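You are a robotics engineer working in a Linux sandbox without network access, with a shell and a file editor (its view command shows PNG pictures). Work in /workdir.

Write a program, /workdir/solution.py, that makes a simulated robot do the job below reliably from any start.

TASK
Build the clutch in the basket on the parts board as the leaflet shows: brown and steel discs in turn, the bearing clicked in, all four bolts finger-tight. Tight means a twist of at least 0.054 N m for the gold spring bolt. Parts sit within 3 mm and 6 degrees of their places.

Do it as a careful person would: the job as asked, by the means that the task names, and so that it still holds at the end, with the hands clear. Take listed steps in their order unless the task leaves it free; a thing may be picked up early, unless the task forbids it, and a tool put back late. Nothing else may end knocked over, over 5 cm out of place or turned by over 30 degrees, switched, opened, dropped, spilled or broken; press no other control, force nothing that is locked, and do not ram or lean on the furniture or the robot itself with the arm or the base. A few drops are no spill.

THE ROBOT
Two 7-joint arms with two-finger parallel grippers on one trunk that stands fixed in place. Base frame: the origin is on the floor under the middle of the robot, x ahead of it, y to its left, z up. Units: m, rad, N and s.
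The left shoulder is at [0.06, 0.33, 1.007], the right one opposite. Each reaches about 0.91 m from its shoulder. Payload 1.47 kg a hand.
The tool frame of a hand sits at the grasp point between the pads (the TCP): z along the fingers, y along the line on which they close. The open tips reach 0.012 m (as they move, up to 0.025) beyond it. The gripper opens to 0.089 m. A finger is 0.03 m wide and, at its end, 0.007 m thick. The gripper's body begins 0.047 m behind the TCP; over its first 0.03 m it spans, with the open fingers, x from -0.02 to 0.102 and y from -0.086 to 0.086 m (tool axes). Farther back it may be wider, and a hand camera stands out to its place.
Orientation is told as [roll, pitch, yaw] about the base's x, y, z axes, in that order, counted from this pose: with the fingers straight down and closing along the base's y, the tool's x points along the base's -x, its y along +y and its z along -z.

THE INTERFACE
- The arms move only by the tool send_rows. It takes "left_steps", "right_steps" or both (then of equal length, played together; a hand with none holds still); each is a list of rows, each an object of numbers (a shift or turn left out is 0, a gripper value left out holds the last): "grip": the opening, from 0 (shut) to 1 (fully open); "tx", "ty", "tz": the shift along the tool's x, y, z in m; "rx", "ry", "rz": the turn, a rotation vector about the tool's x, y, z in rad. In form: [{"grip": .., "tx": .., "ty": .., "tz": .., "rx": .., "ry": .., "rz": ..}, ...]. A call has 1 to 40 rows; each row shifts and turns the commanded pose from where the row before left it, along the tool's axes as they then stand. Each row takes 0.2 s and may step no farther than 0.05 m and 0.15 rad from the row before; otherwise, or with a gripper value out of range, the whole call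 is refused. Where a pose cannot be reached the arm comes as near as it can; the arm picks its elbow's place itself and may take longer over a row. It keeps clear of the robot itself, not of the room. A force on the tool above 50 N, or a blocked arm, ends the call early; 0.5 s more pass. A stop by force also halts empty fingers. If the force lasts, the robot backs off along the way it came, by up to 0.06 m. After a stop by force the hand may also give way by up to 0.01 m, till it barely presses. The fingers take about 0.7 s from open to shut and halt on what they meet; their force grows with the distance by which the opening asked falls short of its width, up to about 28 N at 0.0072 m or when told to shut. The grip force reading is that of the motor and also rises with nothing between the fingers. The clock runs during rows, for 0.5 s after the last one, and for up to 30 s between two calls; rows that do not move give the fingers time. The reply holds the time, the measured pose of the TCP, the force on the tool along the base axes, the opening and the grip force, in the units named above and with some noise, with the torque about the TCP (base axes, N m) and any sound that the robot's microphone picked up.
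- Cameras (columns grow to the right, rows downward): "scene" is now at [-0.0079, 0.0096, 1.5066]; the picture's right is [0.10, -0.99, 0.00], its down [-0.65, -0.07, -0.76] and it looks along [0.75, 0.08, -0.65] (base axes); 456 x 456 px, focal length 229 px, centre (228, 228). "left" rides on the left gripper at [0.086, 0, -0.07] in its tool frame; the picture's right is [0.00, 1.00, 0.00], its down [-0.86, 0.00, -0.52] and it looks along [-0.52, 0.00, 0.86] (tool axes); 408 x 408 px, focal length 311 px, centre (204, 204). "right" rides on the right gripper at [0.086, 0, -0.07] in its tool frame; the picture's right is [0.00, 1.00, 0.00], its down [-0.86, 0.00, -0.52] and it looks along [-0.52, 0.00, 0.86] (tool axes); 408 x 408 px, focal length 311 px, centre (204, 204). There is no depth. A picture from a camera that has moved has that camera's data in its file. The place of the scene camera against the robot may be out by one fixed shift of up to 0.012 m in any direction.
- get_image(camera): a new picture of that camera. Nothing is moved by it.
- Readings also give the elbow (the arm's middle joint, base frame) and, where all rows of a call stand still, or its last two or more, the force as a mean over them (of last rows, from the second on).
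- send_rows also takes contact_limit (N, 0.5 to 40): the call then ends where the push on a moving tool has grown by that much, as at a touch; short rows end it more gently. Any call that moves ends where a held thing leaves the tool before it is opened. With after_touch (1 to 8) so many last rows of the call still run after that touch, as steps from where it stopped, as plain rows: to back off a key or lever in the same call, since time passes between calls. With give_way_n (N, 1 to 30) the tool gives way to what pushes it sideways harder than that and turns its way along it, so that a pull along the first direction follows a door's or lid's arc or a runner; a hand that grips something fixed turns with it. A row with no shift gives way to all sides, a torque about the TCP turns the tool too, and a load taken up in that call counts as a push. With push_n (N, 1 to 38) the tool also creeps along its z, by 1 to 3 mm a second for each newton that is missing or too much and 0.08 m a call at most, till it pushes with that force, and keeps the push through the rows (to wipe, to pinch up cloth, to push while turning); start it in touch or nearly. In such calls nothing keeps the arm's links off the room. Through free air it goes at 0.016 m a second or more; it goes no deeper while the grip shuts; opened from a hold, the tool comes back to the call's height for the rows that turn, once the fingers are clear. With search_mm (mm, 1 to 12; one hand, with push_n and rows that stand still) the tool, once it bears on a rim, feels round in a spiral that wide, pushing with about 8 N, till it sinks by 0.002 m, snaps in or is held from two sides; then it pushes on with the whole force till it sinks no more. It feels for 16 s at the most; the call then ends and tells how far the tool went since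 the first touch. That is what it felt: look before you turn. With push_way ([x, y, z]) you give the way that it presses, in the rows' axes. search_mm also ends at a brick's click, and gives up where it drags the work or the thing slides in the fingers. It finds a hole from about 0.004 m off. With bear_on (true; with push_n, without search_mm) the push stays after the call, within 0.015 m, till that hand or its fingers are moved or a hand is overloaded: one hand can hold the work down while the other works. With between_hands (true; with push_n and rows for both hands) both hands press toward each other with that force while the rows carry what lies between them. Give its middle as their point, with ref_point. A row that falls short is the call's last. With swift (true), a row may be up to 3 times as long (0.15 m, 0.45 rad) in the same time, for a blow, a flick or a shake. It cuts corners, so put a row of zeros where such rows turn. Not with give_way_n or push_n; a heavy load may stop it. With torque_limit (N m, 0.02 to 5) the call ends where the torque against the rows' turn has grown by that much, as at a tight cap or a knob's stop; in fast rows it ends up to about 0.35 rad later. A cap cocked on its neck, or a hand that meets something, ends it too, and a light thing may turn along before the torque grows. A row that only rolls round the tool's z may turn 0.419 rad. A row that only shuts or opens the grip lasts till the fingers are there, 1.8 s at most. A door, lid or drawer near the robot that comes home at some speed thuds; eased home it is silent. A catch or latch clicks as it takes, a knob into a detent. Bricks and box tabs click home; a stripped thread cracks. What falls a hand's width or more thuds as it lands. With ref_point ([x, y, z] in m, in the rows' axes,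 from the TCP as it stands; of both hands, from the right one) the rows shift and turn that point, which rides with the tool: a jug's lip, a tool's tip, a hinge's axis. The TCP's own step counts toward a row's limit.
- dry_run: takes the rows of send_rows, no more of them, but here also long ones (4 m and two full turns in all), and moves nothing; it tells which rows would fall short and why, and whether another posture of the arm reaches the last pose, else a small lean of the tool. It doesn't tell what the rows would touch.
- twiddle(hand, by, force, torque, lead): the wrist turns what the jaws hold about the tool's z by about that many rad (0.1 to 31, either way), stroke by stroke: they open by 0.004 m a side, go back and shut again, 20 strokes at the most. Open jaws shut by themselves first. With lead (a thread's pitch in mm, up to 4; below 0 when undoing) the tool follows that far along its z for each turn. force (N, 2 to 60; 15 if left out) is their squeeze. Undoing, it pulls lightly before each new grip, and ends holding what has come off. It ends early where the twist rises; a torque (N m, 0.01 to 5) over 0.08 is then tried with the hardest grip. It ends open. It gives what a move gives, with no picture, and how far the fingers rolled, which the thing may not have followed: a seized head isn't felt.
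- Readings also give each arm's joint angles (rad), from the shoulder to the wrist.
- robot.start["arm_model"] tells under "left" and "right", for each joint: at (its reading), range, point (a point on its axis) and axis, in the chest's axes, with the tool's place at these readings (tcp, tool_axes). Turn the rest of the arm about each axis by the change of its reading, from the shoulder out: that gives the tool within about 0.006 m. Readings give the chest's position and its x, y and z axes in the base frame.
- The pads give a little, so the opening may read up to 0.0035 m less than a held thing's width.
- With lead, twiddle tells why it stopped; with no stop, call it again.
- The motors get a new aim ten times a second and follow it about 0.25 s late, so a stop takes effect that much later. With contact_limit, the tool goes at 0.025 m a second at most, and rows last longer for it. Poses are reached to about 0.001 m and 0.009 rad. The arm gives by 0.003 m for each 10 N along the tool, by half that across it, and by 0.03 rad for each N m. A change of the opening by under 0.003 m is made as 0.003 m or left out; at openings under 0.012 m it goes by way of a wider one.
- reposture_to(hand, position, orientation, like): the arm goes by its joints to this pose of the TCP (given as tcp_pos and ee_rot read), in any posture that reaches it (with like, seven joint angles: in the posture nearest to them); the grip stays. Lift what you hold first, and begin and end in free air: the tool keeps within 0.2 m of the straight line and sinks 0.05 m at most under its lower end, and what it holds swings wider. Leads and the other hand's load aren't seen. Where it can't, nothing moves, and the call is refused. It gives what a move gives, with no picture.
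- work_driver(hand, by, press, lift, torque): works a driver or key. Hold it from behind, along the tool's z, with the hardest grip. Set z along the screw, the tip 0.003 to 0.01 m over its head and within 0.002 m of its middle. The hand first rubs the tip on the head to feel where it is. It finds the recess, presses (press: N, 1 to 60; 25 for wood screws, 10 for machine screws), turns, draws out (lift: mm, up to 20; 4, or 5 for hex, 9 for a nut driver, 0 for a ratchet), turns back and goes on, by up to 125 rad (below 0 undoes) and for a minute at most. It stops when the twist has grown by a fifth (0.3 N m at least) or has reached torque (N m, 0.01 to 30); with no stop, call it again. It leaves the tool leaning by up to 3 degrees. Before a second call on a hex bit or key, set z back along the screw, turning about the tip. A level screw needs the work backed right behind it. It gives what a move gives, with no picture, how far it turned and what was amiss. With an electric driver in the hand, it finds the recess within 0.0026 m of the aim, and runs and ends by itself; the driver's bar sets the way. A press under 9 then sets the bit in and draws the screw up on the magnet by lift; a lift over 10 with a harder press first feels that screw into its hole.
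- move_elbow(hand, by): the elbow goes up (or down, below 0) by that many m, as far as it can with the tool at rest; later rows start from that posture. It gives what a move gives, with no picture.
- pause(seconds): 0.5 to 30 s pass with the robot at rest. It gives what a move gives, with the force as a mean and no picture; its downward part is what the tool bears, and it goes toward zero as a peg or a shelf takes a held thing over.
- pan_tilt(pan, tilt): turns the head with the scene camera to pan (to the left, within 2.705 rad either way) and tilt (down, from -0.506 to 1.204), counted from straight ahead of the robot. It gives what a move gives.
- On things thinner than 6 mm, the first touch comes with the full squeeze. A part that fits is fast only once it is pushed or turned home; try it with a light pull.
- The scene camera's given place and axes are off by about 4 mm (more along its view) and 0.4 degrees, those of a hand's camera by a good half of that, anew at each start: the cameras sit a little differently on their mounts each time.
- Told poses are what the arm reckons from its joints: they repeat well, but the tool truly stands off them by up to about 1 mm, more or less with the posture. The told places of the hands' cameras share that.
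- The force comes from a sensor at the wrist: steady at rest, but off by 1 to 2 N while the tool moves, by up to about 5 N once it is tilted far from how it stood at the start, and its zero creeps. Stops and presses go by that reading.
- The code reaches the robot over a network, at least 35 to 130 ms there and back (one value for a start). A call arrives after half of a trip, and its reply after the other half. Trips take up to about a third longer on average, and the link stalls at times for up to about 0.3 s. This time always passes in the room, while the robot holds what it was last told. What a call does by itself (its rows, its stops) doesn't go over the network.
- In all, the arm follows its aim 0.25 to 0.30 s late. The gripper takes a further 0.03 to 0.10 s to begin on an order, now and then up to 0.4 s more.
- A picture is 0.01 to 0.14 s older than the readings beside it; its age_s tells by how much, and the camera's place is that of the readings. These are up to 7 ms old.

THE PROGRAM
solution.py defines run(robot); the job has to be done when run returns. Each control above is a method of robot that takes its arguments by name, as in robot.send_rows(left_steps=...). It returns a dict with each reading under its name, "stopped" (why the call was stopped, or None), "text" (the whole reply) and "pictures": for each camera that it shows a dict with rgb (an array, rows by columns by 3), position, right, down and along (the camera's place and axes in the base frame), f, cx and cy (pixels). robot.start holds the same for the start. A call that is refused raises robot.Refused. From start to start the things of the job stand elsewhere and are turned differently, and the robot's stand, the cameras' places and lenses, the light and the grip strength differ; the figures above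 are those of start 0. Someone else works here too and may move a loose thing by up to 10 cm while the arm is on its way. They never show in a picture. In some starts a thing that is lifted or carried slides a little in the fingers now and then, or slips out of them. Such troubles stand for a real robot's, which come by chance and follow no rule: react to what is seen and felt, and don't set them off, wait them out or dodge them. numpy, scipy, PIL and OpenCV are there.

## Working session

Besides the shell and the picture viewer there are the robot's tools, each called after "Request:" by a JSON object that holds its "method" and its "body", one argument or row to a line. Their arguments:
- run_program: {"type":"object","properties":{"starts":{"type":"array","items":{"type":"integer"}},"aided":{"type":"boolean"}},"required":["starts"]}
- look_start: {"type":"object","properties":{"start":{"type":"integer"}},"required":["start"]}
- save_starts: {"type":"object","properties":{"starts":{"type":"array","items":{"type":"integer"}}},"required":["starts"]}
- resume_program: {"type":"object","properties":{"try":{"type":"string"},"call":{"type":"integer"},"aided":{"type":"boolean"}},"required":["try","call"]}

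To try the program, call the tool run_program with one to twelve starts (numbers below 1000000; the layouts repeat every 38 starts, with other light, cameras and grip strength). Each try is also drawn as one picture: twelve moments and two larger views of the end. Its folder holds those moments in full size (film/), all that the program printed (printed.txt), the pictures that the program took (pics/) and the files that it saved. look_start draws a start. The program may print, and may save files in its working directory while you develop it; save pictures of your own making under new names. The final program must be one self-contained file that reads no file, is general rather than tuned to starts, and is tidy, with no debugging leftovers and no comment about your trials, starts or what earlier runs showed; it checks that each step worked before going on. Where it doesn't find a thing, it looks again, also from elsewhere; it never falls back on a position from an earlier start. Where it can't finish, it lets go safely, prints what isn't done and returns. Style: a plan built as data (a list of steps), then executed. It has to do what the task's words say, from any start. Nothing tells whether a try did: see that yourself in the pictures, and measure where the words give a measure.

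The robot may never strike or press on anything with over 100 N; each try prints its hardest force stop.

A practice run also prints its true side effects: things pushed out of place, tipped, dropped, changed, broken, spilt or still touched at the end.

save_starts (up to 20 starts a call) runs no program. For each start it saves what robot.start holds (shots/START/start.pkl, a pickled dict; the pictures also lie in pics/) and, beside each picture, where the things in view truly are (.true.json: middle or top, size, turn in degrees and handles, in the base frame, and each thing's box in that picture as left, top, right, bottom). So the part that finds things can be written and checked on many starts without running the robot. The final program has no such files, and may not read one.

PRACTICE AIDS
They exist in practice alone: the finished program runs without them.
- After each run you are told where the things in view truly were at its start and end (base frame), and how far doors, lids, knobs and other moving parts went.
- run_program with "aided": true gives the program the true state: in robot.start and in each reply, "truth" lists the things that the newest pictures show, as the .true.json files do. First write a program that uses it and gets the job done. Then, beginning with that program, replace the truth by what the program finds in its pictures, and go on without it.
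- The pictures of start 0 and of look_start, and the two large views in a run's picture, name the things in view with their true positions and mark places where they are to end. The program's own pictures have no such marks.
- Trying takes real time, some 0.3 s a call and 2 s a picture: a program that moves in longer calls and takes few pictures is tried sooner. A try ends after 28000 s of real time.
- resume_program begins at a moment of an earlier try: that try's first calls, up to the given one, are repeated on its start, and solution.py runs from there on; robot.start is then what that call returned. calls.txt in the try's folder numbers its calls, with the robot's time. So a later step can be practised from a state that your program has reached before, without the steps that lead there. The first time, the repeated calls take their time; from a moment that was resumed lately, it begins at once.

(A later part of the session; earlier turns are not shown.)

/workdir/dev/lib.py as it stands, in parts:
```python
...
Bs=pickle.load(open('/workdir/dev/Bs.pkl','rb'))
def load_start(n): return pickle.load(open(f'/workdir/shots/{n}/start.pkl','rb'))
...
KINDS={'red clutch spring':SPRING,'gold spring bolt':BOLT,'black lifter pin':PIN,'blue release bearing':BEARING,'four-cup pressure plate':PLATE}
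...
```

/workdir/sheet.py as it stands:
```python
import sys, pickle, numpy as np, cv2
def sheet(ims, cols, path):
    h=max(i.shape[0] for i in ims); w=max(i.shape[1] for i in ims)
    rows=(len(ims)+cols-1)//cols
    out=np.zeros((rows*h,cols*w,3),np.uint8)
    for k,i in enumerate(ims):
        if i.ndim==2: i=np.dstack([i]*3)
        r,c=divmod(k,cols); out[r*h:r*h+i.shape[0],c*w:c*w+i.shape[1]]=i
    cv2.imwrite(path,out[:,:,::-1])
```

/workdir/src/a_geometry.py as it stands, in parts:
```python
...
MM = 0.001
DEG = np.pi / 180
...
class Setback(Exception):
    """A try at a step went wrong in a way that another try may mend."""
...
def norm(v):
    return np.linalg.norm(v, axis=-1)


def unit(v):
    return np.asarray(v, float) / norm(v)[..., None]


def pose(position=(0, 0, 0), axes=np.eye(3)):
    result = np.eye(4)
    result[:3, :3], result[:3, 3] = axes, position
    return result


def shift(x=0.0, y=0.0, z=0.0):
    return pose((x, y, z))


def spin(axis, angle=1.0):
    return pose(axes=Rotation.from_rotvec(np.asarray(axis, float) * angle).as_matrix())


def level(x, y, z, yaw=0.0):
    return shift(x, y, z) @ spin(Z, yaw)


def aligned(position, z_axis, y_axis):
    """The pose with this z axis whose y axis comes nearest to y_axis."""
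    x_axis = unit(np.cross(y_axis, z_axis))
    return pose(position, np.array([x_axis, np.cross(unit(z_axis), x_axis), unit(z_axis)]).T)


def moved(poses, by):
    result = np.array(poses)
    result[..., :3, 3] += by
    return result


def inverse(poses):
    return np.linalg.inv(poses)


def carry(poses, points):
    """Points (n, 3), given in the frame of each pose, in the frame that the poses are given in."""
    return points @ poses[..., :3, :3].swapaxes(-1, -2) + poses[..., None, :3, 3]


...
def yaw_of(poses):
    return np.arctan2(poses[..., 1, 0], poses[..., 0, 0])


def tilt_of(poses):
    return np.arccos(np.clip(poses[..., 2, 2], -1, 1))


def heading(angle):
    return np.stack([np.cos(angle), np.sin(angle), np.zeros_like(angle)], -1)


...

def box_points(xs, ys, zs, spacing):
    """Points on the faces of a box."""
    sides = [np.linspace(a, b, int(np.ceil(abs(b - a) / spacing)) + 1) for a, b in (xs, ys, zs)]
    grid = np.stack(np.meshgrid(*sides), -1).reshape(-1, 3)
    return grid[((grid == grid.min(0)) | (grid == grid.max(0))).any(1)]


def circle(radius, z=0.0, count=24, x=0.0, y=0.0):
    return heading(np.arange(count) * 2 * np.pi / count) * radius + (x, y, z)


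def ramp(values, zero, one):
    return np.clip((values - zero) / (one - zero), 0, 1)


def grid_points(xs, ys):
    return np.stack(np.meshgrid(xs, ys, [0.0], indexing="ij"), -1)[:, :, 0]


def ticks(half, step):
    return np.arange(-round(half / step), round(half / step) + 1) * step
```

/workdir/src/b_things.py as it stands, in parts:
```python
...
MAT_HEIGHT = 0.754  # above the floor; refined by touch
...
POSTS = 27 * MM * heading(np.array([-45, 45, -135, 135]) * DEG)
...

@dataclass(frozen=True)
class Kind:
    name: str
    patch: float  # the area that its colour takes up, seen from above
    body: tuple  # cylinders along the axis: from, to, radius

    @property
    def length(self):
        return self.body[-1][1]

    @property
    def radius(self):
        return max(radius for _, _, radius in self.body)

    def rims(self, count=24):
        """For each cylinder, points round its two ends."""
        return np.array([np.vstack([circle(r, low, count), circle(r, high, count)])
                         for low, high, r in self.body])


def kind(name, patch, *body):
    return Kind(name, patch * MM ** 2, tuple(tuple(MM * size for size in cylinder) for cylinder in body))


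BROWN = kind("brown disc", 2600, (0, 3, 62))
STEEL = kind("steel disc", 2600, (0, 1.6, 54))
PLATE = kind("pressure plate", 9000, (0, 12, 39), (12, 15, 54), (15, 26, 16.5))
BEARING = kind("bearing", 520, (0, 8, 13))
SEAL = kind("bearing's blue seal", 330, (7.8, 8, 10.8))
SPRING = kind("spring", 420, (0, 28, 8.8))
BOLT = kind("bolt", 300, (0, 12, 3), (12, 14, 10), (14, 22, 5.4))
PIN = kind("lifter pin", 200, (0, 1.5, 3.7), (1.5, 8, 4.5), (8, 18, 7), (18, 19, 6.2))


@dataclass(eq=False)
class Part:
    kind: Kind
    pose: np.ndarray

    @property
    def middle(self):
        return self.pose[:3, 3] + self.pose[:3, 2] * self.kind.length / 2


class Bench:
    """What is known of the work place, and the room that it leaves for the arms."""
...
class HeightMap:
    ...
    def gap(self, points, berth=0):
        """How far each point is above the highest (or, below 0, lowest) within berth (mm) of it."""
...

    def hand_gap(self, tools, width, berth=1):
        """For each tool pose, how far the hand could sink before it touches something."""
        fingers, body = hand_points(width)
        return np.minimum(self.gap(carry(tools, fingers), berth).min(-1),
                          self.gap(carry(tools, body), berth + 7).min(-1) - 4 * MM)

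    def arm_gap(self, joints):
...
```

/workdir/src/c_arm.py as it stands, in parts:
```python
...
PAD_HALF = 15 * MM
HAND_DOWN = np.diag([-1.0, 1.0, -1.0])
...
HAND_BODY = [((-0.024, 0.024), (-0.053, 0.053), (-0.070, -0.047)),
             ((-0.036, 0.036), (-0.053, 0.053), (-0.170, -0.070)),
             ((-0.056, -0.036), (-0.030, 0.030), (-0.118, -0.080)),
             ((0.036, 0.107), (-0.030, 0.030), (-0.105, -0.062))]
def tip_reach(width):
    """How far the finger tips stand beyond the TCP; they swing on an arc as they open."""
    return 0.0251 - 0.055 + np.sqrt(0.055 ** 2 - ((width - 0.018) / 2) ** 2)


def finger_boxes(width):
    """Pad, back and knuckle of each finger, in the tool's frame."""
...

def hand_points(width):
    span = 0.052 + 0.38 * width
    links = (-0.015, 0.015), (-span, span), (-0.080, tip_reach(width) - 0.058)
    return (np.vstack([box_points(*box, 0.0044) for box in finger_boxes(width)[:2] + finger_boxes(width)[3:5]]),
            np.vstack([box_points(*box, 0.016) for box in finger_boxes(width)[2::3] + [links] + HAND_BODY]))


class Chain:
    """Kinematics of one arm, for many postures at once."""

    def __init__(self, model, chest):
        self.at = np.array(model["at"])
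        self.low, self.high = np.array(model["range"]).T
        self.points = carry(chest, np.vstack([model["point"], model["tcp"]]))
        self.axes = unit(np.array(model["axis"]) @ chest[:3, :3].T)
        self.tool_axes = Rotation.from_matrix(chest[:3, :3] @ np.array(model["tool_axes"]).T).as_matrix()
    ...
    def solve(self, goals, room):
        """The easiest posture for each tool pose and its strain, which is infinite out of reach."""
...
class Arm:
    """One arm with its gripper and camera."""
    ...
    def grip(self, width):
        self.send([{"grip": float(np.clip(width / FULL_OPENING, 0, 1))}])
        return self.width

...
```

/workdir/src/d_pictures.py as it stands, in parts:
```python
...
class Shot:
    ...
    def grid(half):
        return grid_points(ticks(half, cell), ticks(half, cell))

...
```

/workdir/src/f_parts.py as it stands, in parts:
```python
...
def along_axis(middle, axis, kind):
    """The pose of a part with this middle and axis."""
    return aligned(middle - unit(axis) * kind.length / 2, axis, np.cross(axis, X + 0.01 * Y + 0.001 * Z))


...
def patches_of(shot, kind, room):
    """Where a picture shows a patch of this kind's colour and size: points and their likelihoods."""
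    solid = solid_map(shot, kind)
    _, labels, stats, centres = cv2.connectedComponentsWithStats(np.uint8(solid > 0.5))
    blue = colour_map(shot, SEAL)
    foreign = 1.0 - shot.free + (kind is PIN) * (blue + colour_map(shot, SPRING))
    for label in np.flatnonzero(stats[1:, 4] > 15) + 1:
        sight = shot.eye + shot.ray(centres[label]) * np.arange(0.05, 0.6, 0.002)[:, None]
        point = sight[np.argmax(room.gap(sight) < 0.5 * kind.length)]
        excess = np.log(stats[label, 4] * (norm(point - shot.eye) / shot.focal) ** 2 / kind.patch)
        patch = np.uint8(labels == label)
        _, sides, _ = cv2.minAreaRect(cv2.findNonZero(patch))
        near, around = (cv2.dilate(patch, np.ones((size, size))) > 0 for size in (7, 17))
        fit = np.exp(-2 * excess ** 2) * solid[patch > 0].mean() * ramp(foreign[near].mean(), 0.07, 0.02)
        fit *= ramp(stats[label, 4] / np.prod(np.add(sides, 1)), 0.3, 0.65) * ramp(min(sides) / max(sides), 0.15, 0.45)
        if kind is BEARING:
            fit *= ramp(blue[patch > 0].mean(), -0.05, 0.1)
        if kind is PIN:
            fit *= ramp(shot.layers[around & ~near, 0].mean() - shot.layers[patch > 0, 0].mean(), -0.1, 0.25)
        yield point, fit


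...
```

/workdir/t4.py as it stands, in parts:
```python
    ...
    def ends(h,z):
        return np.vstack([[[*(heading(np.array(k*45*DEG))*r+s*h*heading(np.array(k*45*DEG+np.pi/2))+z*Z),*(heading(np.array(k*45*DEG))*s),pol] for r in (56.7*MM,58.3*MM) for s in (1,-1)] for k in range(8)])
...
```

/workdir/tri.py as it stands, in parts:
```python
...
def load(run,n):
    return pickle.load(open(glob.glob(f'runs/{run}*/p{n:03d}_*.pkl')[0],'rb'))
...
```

View /workdir/v/a.png

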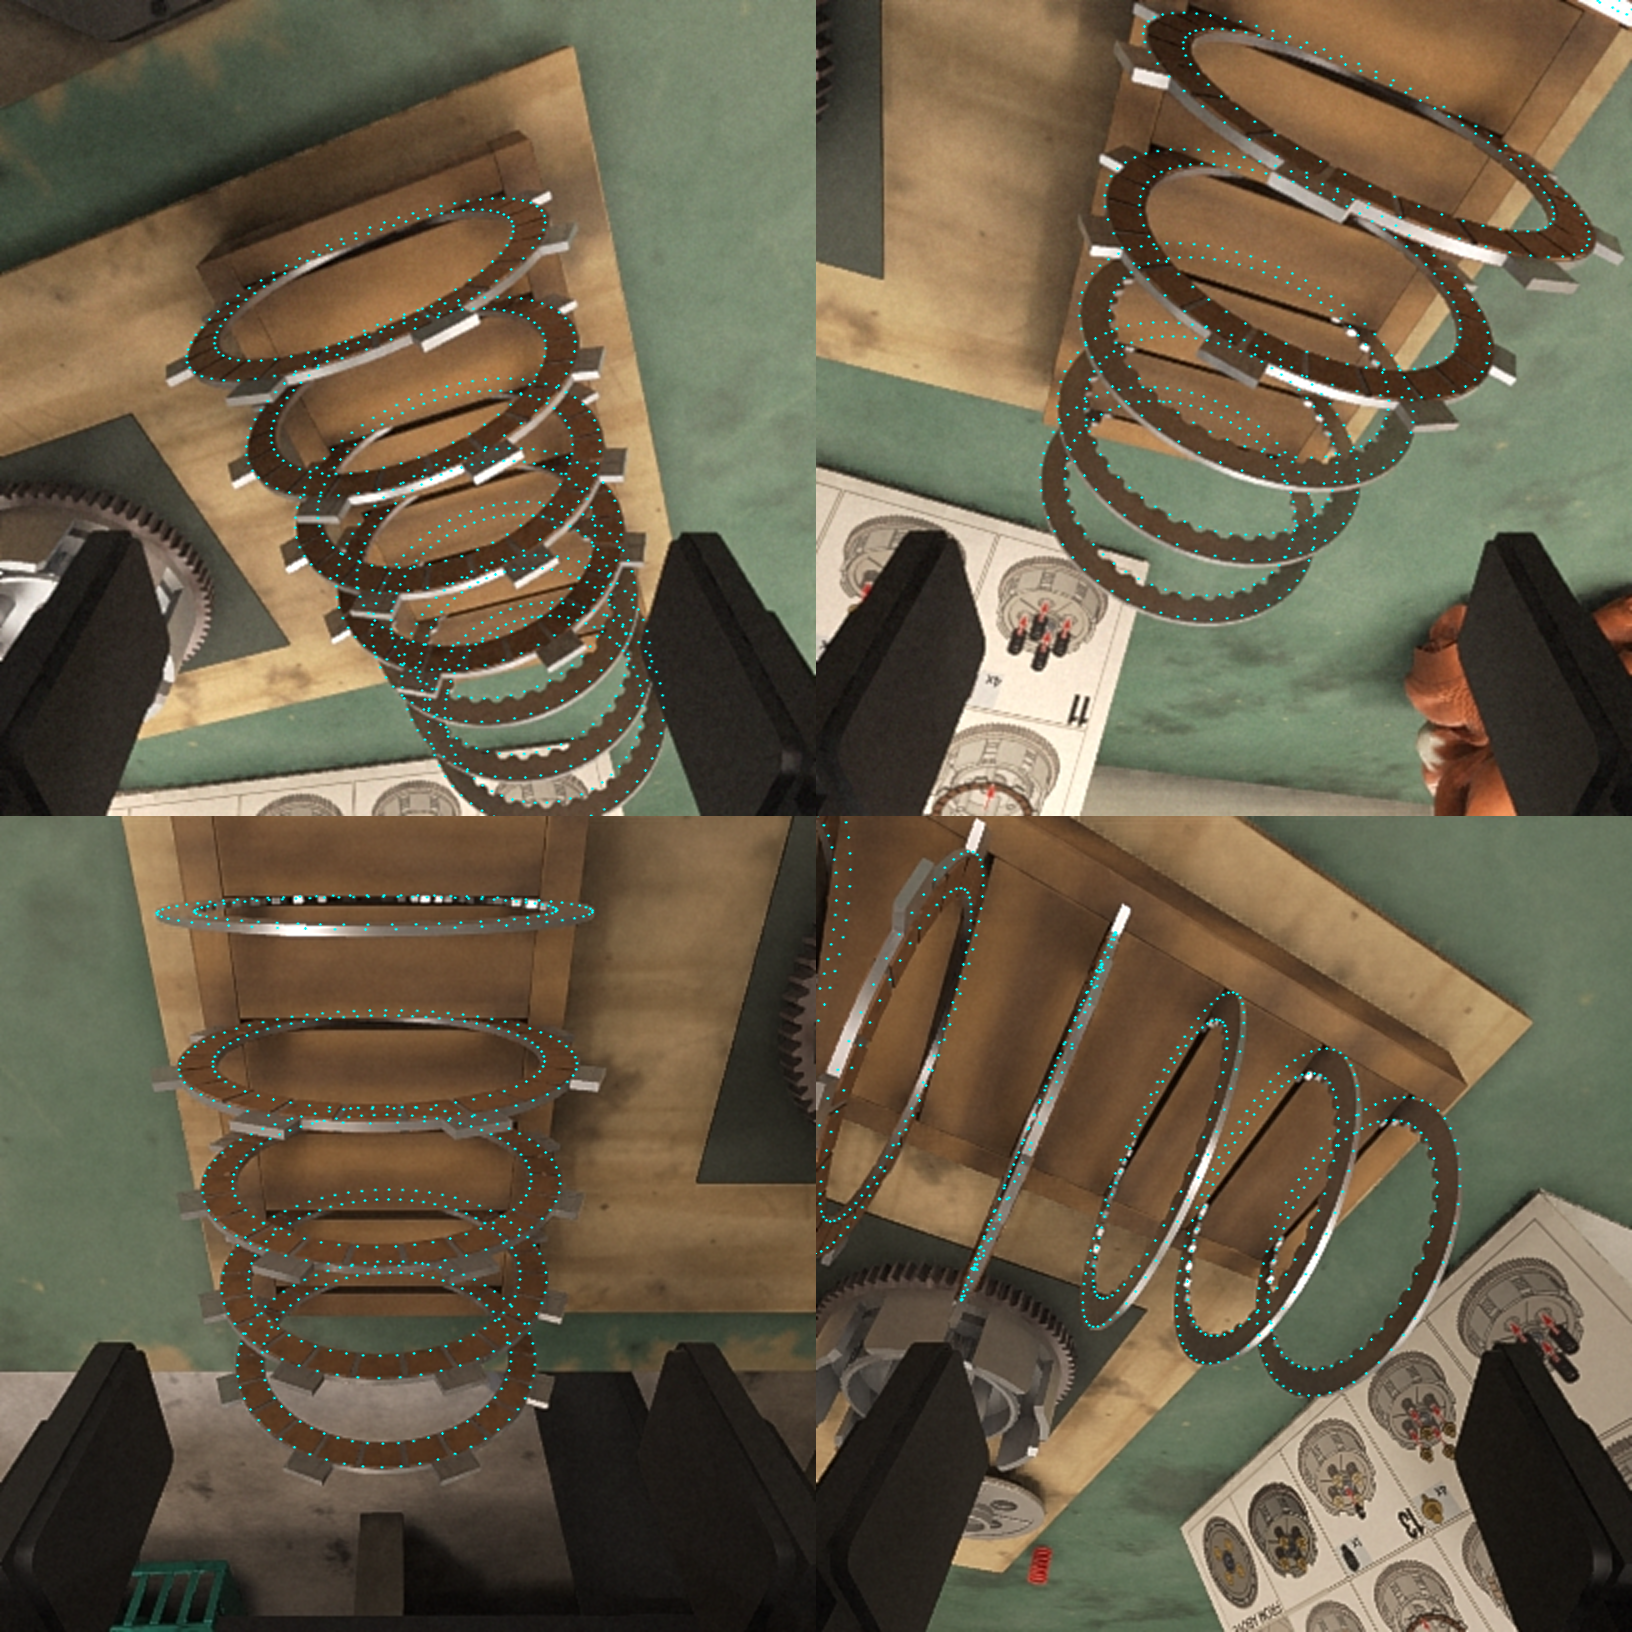

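```bash
cd /workdir && python3 - <<'EOF'
s=open('src/b_things.py').read()
i=s.index('@dataclass(frozen=True)\nclass Kind'); j=s.index('@dataclass(eq=False)')
s=s[:i]+'''@dataclass(frozen=True)
class Kind:
    name: str
    cylinders: tuple  # along the axis, in mm: from, to, radius
    patch: float = 0.0  # the area of its colour in a picture from above, in square mm
    handles: tuple = (0,)  # the cylinders that may be gripped
    opening: float = 16 * MM  # of the fingers, when they come down round it
    rests: tuple = ((0, 0),)  # tilts at which it can lie, each with a tilt from which it settles there

    @property
    def body(self):
        return np.array(self.cylinders) * MM

    @property
    def length(self):
        return self.body[-1, 1]

    @property
    def radius(self):
        return self.body[:, 2].max()

    def rims(self, count=24):
        """For each cylinder, points round its two ends."""
        return np.array([np.vstack([circle(r, low, count), circle(r, high, count)]) for low, high, r in self.body])


BROWN = Kind("brown disc", ((0, 3, 62),))
STEEL = Kind("steel disc", ((0, 1.6, 54),))
PLATE = Kind("pressure plate", ((0, 12, 39), (12, 15.5, 54), (15.5, 26, 16.5)), 9000, (2,), 46 * MM)
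BEARING = Kind("bearing", ((0, 8, 13),), 520, (0,), 35 * MM)
SEAL = Kind("bearing's blue seal", ((7.8, 8, 10.8),), 330)
SPRING = Kind("spring", ((0, 28, 8.8),), 420, (0,), 27 * MM, ((0, 0), (0, 15), (90, 90)))
BOLT = Kind("bolt", ((0, 12, 3), (12, 14, 10), (14, 22, 5.4)), 300, (0, 1, 2), 27 * MM,
            ((0, 0), (60, 60), (60, 72), (122, 122), (122, 110), (122, 137)))
PIN = Kind("lifter pin", ((0, 1.5, 3.7), (1.5, 8, 4.5), (8, 18, 7), (18, 19, 6.2)), 200, (2,), 23 * MM,
           ((0, 0), (90, 90), (90, 105), (90, 120)))


'''+s[j:]
s=s.replace('''    def hand_gap(self, tools, width, berth=1):
        """For each tool pose, how far the hand could sink before it touches something."""
        fingers, body = hand_points(width)
        return np.minimum(self.gap(carry(tools, fingers), berth).min(-1),
                          self.gap(carry(tools, body), berth + 7).min(-1) - 4 * MM)
''','''    def finger_gap(self, tools, width, berth):
        """For each tool pose, how far the fingers could sink before they touch something."""
        return self.gap(carry(tools, finger_points(width)), berth).min(-1)

    def hand_gap(self, tools, width, berth):
        """The same for the whole hand."""
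        body = self.gap(carry(tools, body_points(width)), berth + 7).min(-1) - 4 * MM
        return np.minimum(self.finger_gap(tools, width, berth), body)

    def resting(self, kind, where):
        """A part's pose, raised or lowered so that it just stands on what is under it."""
        return moved(where, -self.gap(carry(where, kind.rims().reshape(-1, 3))).min() * Z)
''')
open('src/b_things.py','w').write(s)

s=open('src/c_arm.py').read()
i=s.index('def hand_points'); j=s.index('class Chain')
s=s[:i]+'''def finger_points(width):
    return np.vstack([edge_points(*box, 0.0044) for box in finger_boxes(width)[:2] + finger_boxes(width)[3:5]])


def body_points(width):
    span = 0.052 + 0.38 * width
    links = (-0.015, 0.015), (-span, span), (-0.080, tip_reach(width) - 0.058)
    return np.vstack([edge_points(*box, 0.014) for box in finger_boxes(width)[2::3] + [links] + HAND_BODY])


'''+s[j:]
open('src/c_arm.py','w').write(s)
s=open('src/a_geometry.py').read()
s=s.replace('''def box_points(xs, ys, zs, spacing):
    """Points on the faces of a box."""''','''def edge_points(xs, ys, zs, spacing):
    """Points on the edges of a box."""''').replace("(grid == grid.max(0))).any(1)]","(grid == grid.max(0))).sum(1) > 1]")
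open('src/a_geometry.py','w').write(s)
s=open('src/f_parts.py').read()
s=s.replace("/ shot.focal) ** 2 / kind.patch)","/ shot.focal / MM) ** 2 / kind.patch)")
s=s.replace('''    return aligned(middle - unit(axis) * kind.length / 2, axis, np.cross(axis, X + 0.01 * Y + 0.001 * Z))''','''    return aligned(middle - unit(axis) * kind.length / 2, axis, np.cross(Z - 1e-6 * X, axis))''')
s=s.replace('''"""The pose of a part with this middle and axis."""''','''"""The pose, with a level y axis, of a part with this middle and axis."""''')
open('src/f_parts.py','w').write(s)
EOF
cat > src/g_grips.py <<'EOF'


# --------------------------------------------------------------------------- choosing grips

STEEPEST_HAND = 62 * DEG
HOVER = shift(z=-55 * MM)  # from a gripping pose back to where the camera has the part in view
RESTAGE_COST = 4.0


@dataclass(frozen=True, eq=False)
class Grip:
    tool: np.ndarray  # the tool's pose in the part's frame
    width: float
    lean: float  # of the tool against the part's axis
    cost: float


def grips_of(kind):
    """The ways in which the pads can take a part by one of its handles and touch nothing wider."""
    grips = []
    for lean, handle in itertools.product(np.arange(-165, 181, 15) * DEG, kind.handles):
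        low, high, radius = kind.body[handle]
        tip = tip_reach(2 * radius)
        axis = np.linspace(low, high, 20)[:, None] * Z
        wider = np.vstack([np.empty((0, 3))] + [edge_points(np.array([-1, 1]) * np.sqrt(r ** 2 - radius ** 2), (0, 0), (a, b), MM)
                                                for a, b, r in kind.body if r > radius])

        def covered(tool, points, margin):
            local = carry(inverse(tool), points)
            return (np.abs(local[:, 0]) < PAD_HALF + margin) & (local[:, 2] < tip + margin)

        heights = {round(np.clip(h, low, high), 4) for h in ((low + high) / 2, high - 4 * MM, low + 4 * MM)}
        for offset in np.array([0, -7, 7, -11, 11]) * MM:
            found = []
            for height, depth in itertools.product(heights if high - low > 8 * MM else [(low + high) / 2], (1.5 * MM, 2.5 * MM, 4 * MM)):
                tool = shift(z=height) @ spin(Y, lean) @ pose(axes=HAND_DOWN) @ shift(-offset, 0, depth - tip)
                contact = covered(tool, axis, -0.7 * MM).mean() * (high - low)
                if contact >= min(2.9 * MM, 0.85 * (high - low)) and not covered(tool, wider, 1.2 * MM).any():
                    cost = 1.5 * ramp(contact, 6 * MM, 2 * MM) + 0.4 * (offset / (11 * MM)) ** 2 + 0.4 * ramp(depth, 4 * MM, 1.5 * MM)
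                    found.append(Grip(tool, 2 * radius, lean, cost))
            grips += found
    return grips


def symmetries_of(kind):
    """The turns that leave a part as it is."""
    rolls = [spin(Z, angle * DEG) for angle in range(0, 360, 90 if kind is PLATE else 15)]
    flip = shift(z=kind.length) @ spin(Y, np.pi)
    return np.array(rolls + [flip @ roll for roll in rolls if kind is SPRING])


@dataclass
class Reach:
    """For each arm and grip, the best tool pose at which a part has a certain pose, and its cost."""
    where: np.ndarray
    costs: np.ndarray
    tools: np.ndarray


class Planner:
    """Finds the arm, the grip and, if need be, a stop on the table that bring a part to a goal."""

    def __init__(self, arms, bench, part):
        self.arms, self.bench, self.part, self.kind = arms, bench, part, part.kind
        self.room = bench.heights(without=part)
        self.grips = grips_of(part.kind)
        self.quality = np.array([grip.cost for grip in self.grips])
        self.leans = np.array([grip.lean for grip in self.grips])

    def reach(self, where, slack=0.0, opening=None):
        """Rates all grips on the part at a pose, or at up to slack above it."""
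        kind, room = self.kind, self.room
        turned = where @ symmetries_of(kind)
        if tilt_of(where) > 25 * DEG and tilt_of(where) < 155 * DEG:
            turned = turned[np.abs(turned[:, 2, 1]) < 0.3]
        tools = turned[None] @ np.array([grip.tool for grip in self.grips])[:, None]
        steepness = np.pi - tilt_of(tools)
        costs = np.where(steepness < STEEPEST_HAND, 1.5 * (steepness / STEEPEST_HAND) ** 2, np.inf)
        widths = np.array([grip.width for grip in self.grips])
        for width in set(widths):
            which = np.nonzero(np.isfinite(costs) & (widths == width)[:, None])
            spread = width + opening if opening else kind.opening
            gaps = np.minimum(room.finger_gap(tools[which], spread, 1), room.finger_gap(tools[which], width, 0))
            raised = np.maximum(0, 0.8 * MM - gaps)
            tools[which] = moved(tools[which], np.minimum(raised, slack)[:, None] * Z)
            costs[which] += np.where(raised > slack, np.inf, 1.5 * raised / (slack + MM))
            which = np.nonzero(np.isfinite(costs) & (widths == width)[:, None])
            costs[which] += 0.8 * ramp(room.finger_gap(tools[which], spread, 4), 2.5 * MM, -MM)

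        families = sorted(set(self.leans))
        family = np.searchsorted(families, self.leans)
        totals = np.full((len(self.arms), len(families), len(turned)), np.inf)
        best = np.array([np.where((family == f)[:, None], costs, np.inf).argmin(0) for f in range(len(families))])
        f, r = np.nonzero(np.isfinite(costs[best, np.arange(len(turned))]) & (family[best] == np.arange(len(families))[:, None]))
        if len(f):
            samples = tools[best[f, r], r]
            gaps = room.gap(carry(np.array([samples, samples @ HOVER]), body_points(kind.opening)), 8).min((0, 2))
            for a, arm in enumerate(self.arms):
                totals[a, f, r] = arm.chain.solve(samples, room)[1] + np.where(gaps < 6 * MM, np.inf, ramp(gaps, 20 * MM, 6 * MM))
        costs = costs + totals[:, family]
        return Reach(where, costs.min(2), tools[np.arange(len(self.grips)), costs.argmin(2)])

    def stops(self):
        """Poses in which the part could be let go on a free, flat spot, each with the pose it settles in."""
        bench, kind, room = self.bench, self.kind, self.room
        spots = carry(bench.board, grid_points(np.arange(-0.138, 0.12, 0.01), np.arange(-0.34, 0.12, 0.01)).reshape(-1, 3))
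        shoulders = np.array([arm.chain.shoulder for arm in self.arms])
        far = norm((spots[:, None] - shoulders)[..., :2]).max(1)
        free = sum(room.gap(spots, round(kind.radius / MM) + extra) > -0.5 * MM for extra in (8, 16, 24, 32, 45, 60))
        flat = np.abs(room.gap(spots, -9) - room.gap(spots, 9)) < 0.5 * MM
        costs = np.where(flat & (free > 0), 0.5 * (6 - free) + 8 * np.maximum(far, 0.55), np.inf)
        for _ in range(2):
            spot = spots[costs.argmin()]
            if np.isinf(costs.min()):
                return
            costs[norm(spots - spot) < 0.12] = np.inf
            for tilts in np.array(kind.rests) * DEG:
                for azimuth in yaw_of(bench.board) + np.arange(0, 360, 60 if tilts.any() else 360) * DEG:
                    yield [room.resting(kind, along_axis(spot, Z * np.cos(tilt) + heading(azimuth) * np.sin(tilt), kind))
                           for tilt in tilts]

    def next_move(self, goal, slack):
        """Arm, grip, tool poses for taking and for letting go, and whether that is at the goal."""
        pick, fit = self.reach(self.part.pose), self.reach(goal, slack, 4.5 * MM)
        options = [(fit, fit.costs + (self.leans / (25 * DEG)) ** 2)]
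        if (pick.costs + self.quality + options[0][1]).min() > RESTAGE_COST + 1.5:
            rated = {}
            stops = [[rated.get(key) or rated.setdefault(key, self.reach(where, 3 * MM * drop))
                      for drop, where in enumerate(poses) for key in [(drop, where.tobytes())]] for poses in self.stops()]
            for _ in range(3):
                to_go = np.min([costs for _, costs in options], 0) + self.quality
                options[1:] = [(release, release.costs + RESTAGE_COST + (rest.costs + to_go).min()) for rest, release in stops]
        totals = np.array([costs for _, costs in options]) + pick.costs + self.quality
        for index in np.argsort(totals, axis=None)[:200]:
            option, a, g = np.unravel_index(index, totals.shape)
            tools = np.array([pick.tools[a, g], options[option][0].tools[a, g]])
            if np.isfinite(totals[option, a, g]) and np.isfinite(self.arms[a].chain.solve(tools, self.room)[1]).all():
                self.cost, self.where = totals[option, a, g], options[option][0].where
                return self.arms[a], self.grips[g], *tools, option == 0
        raise Setback(f"no grip takes the {self.kind.name} from where it lies")
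EOF
cat > t17.py <<'EOF'
exec(open('dev/lib.py').read())
for k in KINDS.values():
    g=grips_of(k); print(k.name,len(g),sorted(set(round(x.lean/DEG) for x in g)))
allp=pickle.load(open('dev/allp.pkl','rb'))
rng=np.random.default_rng(0)
SEAT={PLATE:(0,0,.024,.017),BEARING:(0,0,.045,.003),SPRING:(*POSTS[0][:2],.026,.008),BOLT:(*POSTS[1][:2],.049,.002),PIN:(0,0,.044,.003)}
def fitted(kind):
    L=[Part(BROWN,shift(z=.033))]
    if kind is PLATE: return L
    L.append(Part(PLATE,shift(z=.024)))
    if kind is BEARING: return L
    L.append(Part(BEARING,shift(z=.044)))
    L+=[Part(SPRING,pose(p+.026*Z)) for p in POSTS[(kind is SPRING):]]
    if kind is SPRING: return L
    return L+[Part(BOLT,pose(p+.043*Z)) for i,p in enumerate(POSTS) if kind is PIN or i!=1]
for n in map(int,sys.argv[1:]):
    rd=load_start(n); B=Bs[n]; bench=Bench(level(B[0],B[1],MAT_HEIGHT,B[2])); bench.leaflet=bench.board@shift(0.21)
    arms=[Arm(None,s,rd,bench) for s in ('left','right')]
    for (name,_,_),(c,t) in allp[n].items():
        k=KINDS[name]; tl=np.radians(t['tilt']); az=np.radians(t['yaw'])+np.pi/2 if t['tilt'] else 0
        if k is PLATE and any(p.kind is PLATE for p in bench.loose): continue
        w=along_axis(np.array(t['centre']),Z*np.cos(tl)+heading(az)*np.sin(tl),k)
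        if k is PLATE: w=w@spin(Z,np.radians(t['yaw']))
        bench.loose.append(Part(k,w))
    print('layout',n,np.round(B,2))
    for kind in (PLATE,BEARING,SPRING,BOLT,PIN):
        for part in [p for p in bench.loose if p.kind is kind]:
            bench.fitted=fitted(kind); out='  %s t%d %s:'%(kind.name[:6],tilt_of(part.pose)/DEG+.5,np.round(carry(inverse(bench.board),part.middle[None])[0][:2]*1e3)); t0=time.process_time(); show=False
            for it in range(5):
                P=Planner(arms,bench,part)
                try: arm,g,a,b,fin=P.next_move(bench.basket@shift(*SEAT[kind][:3]),SEAT[kind][3])
                except Setback as e: out+=' FAIL'; show=True; break
                out+=' [%s lean %d w%d q%.1f tilts %d/%d c%.1f'%(arm.side[0],round(g.lean/DEG),g.width*1e3,g.cost,180.5-tilt_of(a)/DEG,180.5-tilt_of(b)/DEG,P.cost)
                show|=P.cost>2.5
                if fin: out+=']'; break
                tl=round(tilt_of(P.where)/DEG); rest=[r for r,x in kind.rests if x==tl][0]
                out+=' ->%d at %s]'%(tl,np.round(carry(inverse(bench.board),P.where[None,:3,3])[0][:2]*1e3))
                az=np.arctan2(P.where[1,2],P.where[0,2])
                part.pose=P.room.resting(kind,along_axis(Part(kind,P.where).middle,Z*np.cos(rest*DEG)+heading(az)*np.sin(rest*DEG),kind))
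            if show: print(out,'%.1fs'%(time.process_time()-t0))
            bench.loose.remove(part)
EOF
python3 t17.py 2 17 7
```

```text
spring 1080 [-165, -150, -135, -120, -105, -90, -75, -60, -45, -30, -15, 0, 15, 30, 45, 60, 75, 90, 105, 120, 135, 150, 165, 180]
bolt 516 [-165, -150, -135, -120, -105, -90, -75, -60, -45, -30, -15, 0, 15, 30, 45, 60, 75, 90, 105, 120, 135, 150, 165, 180]
lifter pin 1080 [-165, -150, -135, -120, -105, -90, -75, -60, -45, -30, -15, 0, 15, 30, 45, 60, 75, 90, 105, 120, 135, 150, 165, 180]
bearing 360 [-165, -150, -135, -120, -105, -90, -75, -60, -45, -30, -15, 0, 15, 30, 45, 60, 75, 90, 105, 120, 135, 150, 165, 180]
pressure plate 90 [-90, -75, -60, -45, -30, -15, 0, 15, 30, 45, 60, 75, 90]
layout 2 [0.52 0.04 0.  ]
  bearin t55 [-134. -355.]: FAIL 2.5s
layout 17 [0.52 0.14 0.  ]
  bearin t0 [ -18. -300.]: FAIL 2.5s
  spring t90 [-168. -310.]: [l lean -120 w17 q0.2 tilts 30/45 c6.3 ->15 at [  50. -143.]] [l lean 15 w17 q0.2 tilts 15/15 c0.7] 57.3s
  bolt t133 [-73. -79.]: [r lean -75 w6 q0.4 tilts 60/3 c8.3 ->72 at [-133.  -59.]] [r lean 0 w10 q0.6 tilts 60/0 c2.0] 18.4s
  lifter t90 [  31. -380.]: [r lean -30 w14 q0.6 tilts 60/30 c8.2 ->0 at [-138.  -40.]] [r lean 0 w14 q0.2 tilts 0/0 c1.5] 21.3s
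layout 7 [0.72 0.09 0.  ]
  pressu t0 [  60. -180.]: [r lean 30 w33 q0.7 tilts 30/30 c4.1] 0.4s
  bearin t0 [ -26. -328.]: FAIL 2.4s
  spring t0 [ 153. -306.]: [r lean 30 w17 q0.4 tilts 30/30 c3.5] 3.9s
  bolt t0 [   5. -268.]: [r lean 30 w20 q1.7 tilts 30/30 c4.0] 1.2s
  bolt t0 [   8. -371.]: [r lean 30 w20 q1.7 tilts 30/30 c3.9] 1.1s
  lifter t0 [ -70. -331.]: [r lean 30 w14 q0.6 tilts 30/30 c3.6] 2.1s
```

```bash
cd /workdir && python3 - <<'EOF'
s=open('src/g_grips.py').read()
i=s.index('def grips_of'); j=s.index('def symmetries_of')
s=s[:i]+'''def grips_of(kind):
    """The ways in which the pads can take a part by one of its handles and touch nothing wider."""
    def covered(points, margin):
        local = carry(inverse(tool), points)
        return (np.abs(local[:, 0]) < PAD_HALF + margin) & (local[:, 2] < tip_reach(2 * radius) + margin)

    grips, most = [], {PLATE: 30, BEARING: 45, SPRING: 90}.get(kind, 165)
    for low, high, radius in kind.body[list(kind.handles)]:
        middle = (low + high) / 2
        bites = [(middle, 0.0), (middle, 2 * MM), (middle, 4 * MM)] if high - low < 0.02 else [(high - 6 * MM, 3 * MM), (middle, 3 * MM)]
        wider = [edge_points(np.array([-1, 1]) * np.sqrt(r ** 2 - radius ** 2), (0, 0), (a, b), MM) for a, b, r in kind.body if r > radius]
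        for lean, (height, depth), offset in itertools.product(ticks(most, 15) * DEG, bites, (0, -7, 7, -11, 11)):
            tool = shift(z=height) @ spin(Y, lean) @ pose(axes=HAND_DOWN) @ shift(offset * MM, 0, depth - tip_reach(2 * radius))
            contact = covered(np.linspace(low, high, 20)[:, None] * Z, -0.6 * MM).mean() * (high - low)
            if contact >= min(2.9 * MM, 0.85 * (high - low)) and not any(covered(points, 1.2 * MM).any() for points in wider):
                grips.append(Grip(tool, 2 * radius, lean, 1.5 * ramp(contact, 7 * MM, 2 * MM) + 0.5 * (offset / 11) ** 2))
    return grips


'''+s[j:]
s=s.replace('''            gaps = np.minimum(room.finger_gap(tools[which], spread, 1), room.finger_gap(tools[which], width, 0))
''','''            gaps = room.finger_gap(tools[which], spread, 0)
''')
s=s.replace('''            costs[which] += 0.8 * ramp(room.finger_gap(tools[which], spread, 4), 2.5 * MM, -MM)
''','''            points = carry(tools[which], finger_points(spread))
            costs[which] += sum(0.7 * ramp(room.gap(points, berth).min(-1), 2 * MM, -MM) for berth in (2, 4))
''')
s=s.replace("release.costs + RESTAGE_COST + (rest.costs + to_go).min())","release.costs + RESTAGE_COST + (rest.costs + to_go).min()\n                                + abs(tilt_of(rest.where) - tilt_of(release.where)) / (15 * DEG))")
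open('src/g_grips.py','w').write(s)
EOF
python3 t17.py 2 17 7 10 16 24 12 32 13 18
```

```text
spring 130 [-90, -75, -60, -45, -30, -15, 0, 15, 30, 45, 60, 75, 90]
bolt 292 [-165, -150, -135, -120, -105, -90, -75, -60, -45, -30, -15, 0, 15, 30, 45, 60, 75, 90, 105, 120, 135, 150, 165]
lifter pin 327 [-165, -150, -135, -120, -105, -90, -75, -60, -45, -30, -15, 0, 15, 30, 45, 60, 75, 90, 105, 120, 135, 150, 165]
bearing 105 [-45, -30, -15, 0, 15, 30, 45]
pressure plate 27 [-30, -15, 0, 15, 30]
layout 2 [0.52 0.04 0.  ]
  bearin t55 [-134. -355.]: [l lean -15 w26 q1.5 tilts 41/15 c5.3] 0.4s
layout 17 [0.52 0.14 0.  ]
  bearin t0 [ -18. -300.]: [r lean 0 w26 q1.2 tilts 0/0 c3.2] 0.4s
  spring t90 [-168. -310.]: [l lean 60 w17 q0.2 tilts 30/45 c7.2 ->15 at [  50. -143.]] [l lean 15 w17 q0.2 tilts 15/15 c0.7] 9.8s
  bolt t133 [-73. -79.]: [r lean -90 w6 q0.5 tilts 45/23 c9.5 ->72 at [-143.  -41.]] [r lean -15 w10 q1.2 tilts 45/15 c2.6] 13.0s
  lifter t90 [  31. -380.]: [r lean -30 w14 q0.6 tilts 60/30 c8.2 ->0 at [-138.  -40.]] [r lean 0 w14 q0.7 tilts 0/0 c1.6] 9.3s
layout 7 [0.72 0.09 0.  ]
  pressu t0 [  60. -180.]: [r lean 30 w33 q0.6 tilts 30/30 c4.1] 0.2s
  bearin t0 [ -26. -328.]: [r lean 0 w26 q0.5 tilts 0/0 c7.6 ->0 at [-138.   50.]] [l lean 0 w26 q1.0 tilts 0/0 c3.0] 2.4s
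  spring t0 [ 153. -306.]: [r lean 30 w17 q0.5 tilts 30/30 c3.9] 0.6s
  bolt t0 [   5. -268.]: [r lean 30 w20 q1.5 tilts 30/30 c3.7] 0.8s
  bolt t0 [   8. -371.]: [r lean 30 w20 q1.5 tilts 30/30 c3.7] 0.9s
  lifter t0 [ -70. -331.]: [r lean 30 w14 q0.6 tilts 30/30 c4.2] 0.6s
layout 10 [0.48 0.47 0.79]
  bearin t0 [ 153. -286.]: [l lean -15 w26 q1.5 tilts 15/15 c4.4] 0.3s
  spring t90 [150.  43.]: [l lean -60 w17 q0.5 tilts 30/46 c8.4 ->15 at [-140.    7.]] [l lean 15 w17 q0.2 tilts 15/15 c0.8] 8.8s
  lifter t0 [ 120. -332.]: [l lean -15 w14 q0.7 tilts 15/15 c2.9] 0.8s
layout 16 [0.57 0.04 0.  ]
  bearin t49 [  72. -355.]: [r lean 15 w26 q1.5 tilts 35/15 c5.4] 0.3s
  lifter t180 [   3. -388.]: [r lean -120 w14 q1.4 tilts 60/15 c16.5 ->105 at [-133.  -48.]] [r lean -30 w14 q0.6 tilts 60/30 c8.2 ->0 at [-138.   80.]] [l lean 0 w14 q0.7 tilts 0/0 c1.6] 17.9s
layout 24 [0.62 0.19 0.  ]
  bearin t0 [  -9. -322.]: [l lean 0 w26 q1.2 tilts 0/0 c3.4] 0.5s
  spring t90 [-173. -249.]: [l lean -30 w17 q0.5 tilts 60/30 c6.9] 8.0s
  lifter t180 [ 172. -327.]: [r lean -120 w14 q0.5 tilts 60/0 c17.5 ->120 at [-130.  -40.]] [r lean -30 w14 q0.6 tilts 60/30 c8.3 ->0 at [-138.  -40.]] [l lean 0 w14 q0.7 tilts 0/0 c1.6] 16.0s
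layout 12 [0.52 0.04 0.  ]
  bearin t0 [  -3. -374.]: [r lean 0 w26 q1.0 tilts 0/0 c3.0] 0.5s
  spring t90 [157.  81.]: [r lean -60 w17 q0.2 tilts 30/45 c7.5 ->15 at [-140.   63.]] [l lean 15 w17 q0.2 tilts 15/15 c0.7] 10.0s
  bolt t180 [-190.  -69.]: [r lean 165 w6 q0.2 tilts 15/43 c14.1 ->122 at [-143.   78.]] [r lean -90 w6 q0.5 tilts 32/23 c9.1 ->72 at [-143.  -41.]] [r lean -15 w10 q1.2 tilts 45/15 c2.5] 26.5s
layout 32 [0.62 0.04 0.  ]
  bearin t0 [  81. -304.]: [r lean 0 w26 q1.0 tilts 0/0 c3.0] 0.4s
  spring t90 [158.  22.]: [l lean -60 w17 q0.2 tilts 30/45 c7.7 ->15 at [-140.   -3.]] [l lean 15 w17 q0.2 tilts 15/15 c0.7] 9.6s
  bolt t180 [-187. -163.]: [r lean 165 w6 q0.2 tilts 15/43 c14.0 ->122 at [-133.  -58.]] [r lean 90 w6 q0.5 tilts 32/23 c9.0 ->72 at [-143.   61.]] [l lean -15 w10 q1.2 tilts 45/15 c2.5] 26.4s
  bolt t180 [-114. -344.]: [r lean 165 w6 q0.2 tilts 15/43 c14.0 ->122 at [-133.  -58.]] [r lean 90 w6 q0.5 tilts 32/23 c9.0 ->72 at [-143.   61.]] [l lean -15 w10 q1.2 tilts 45/15 c2.5] 26.7s
  lifter t90 [ 130. -378.]: [r lean -45 w14 q1.1 tilts 45/45 c10.8 ->0 at [-138.   80.]] [r lean 0 w14 q0.7 tilts 0/0 c1.6] 8.1s
layout 13 [0.57 0.14 0.  ]
  bearin t47 [-155. -344.]: [r lean 15 w26 q1.5 tilts 33/15 c5.1] 0.3s
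  bolt t122 [ -92. -102.]: [r lean -90 w6 q0.5 tilts 32/23 c9.6 ->72 at [-143.  -61.]] [r lean -15 w10 q1.2 tilts 45/15 c2.5] 12.2s
layout 18 [0.62 0.14 0.  ]
  pressu t0 [  60. -180.]: [l lean -15 w33 q0.6 tilts 15/15 c2.9] 0.2s
  spring t90 [-170. -218.]: [l lean -30 w17 q0.5 tilts 60/30 c6.8] 8.7s
  bolt t122 [   4. -396.]: [r lean -90 w6 q0.5 tilts 35/23 c9.2 ->72 at [-143.  -41.]] [r lean -15 w10 q1.2 tilts 45/15 c2.5] 12.5s
  lifter t0 [  81. -360.]: [r lean 15 w14 q0.7 tilts 15/15 c2.9] 0.6s
```

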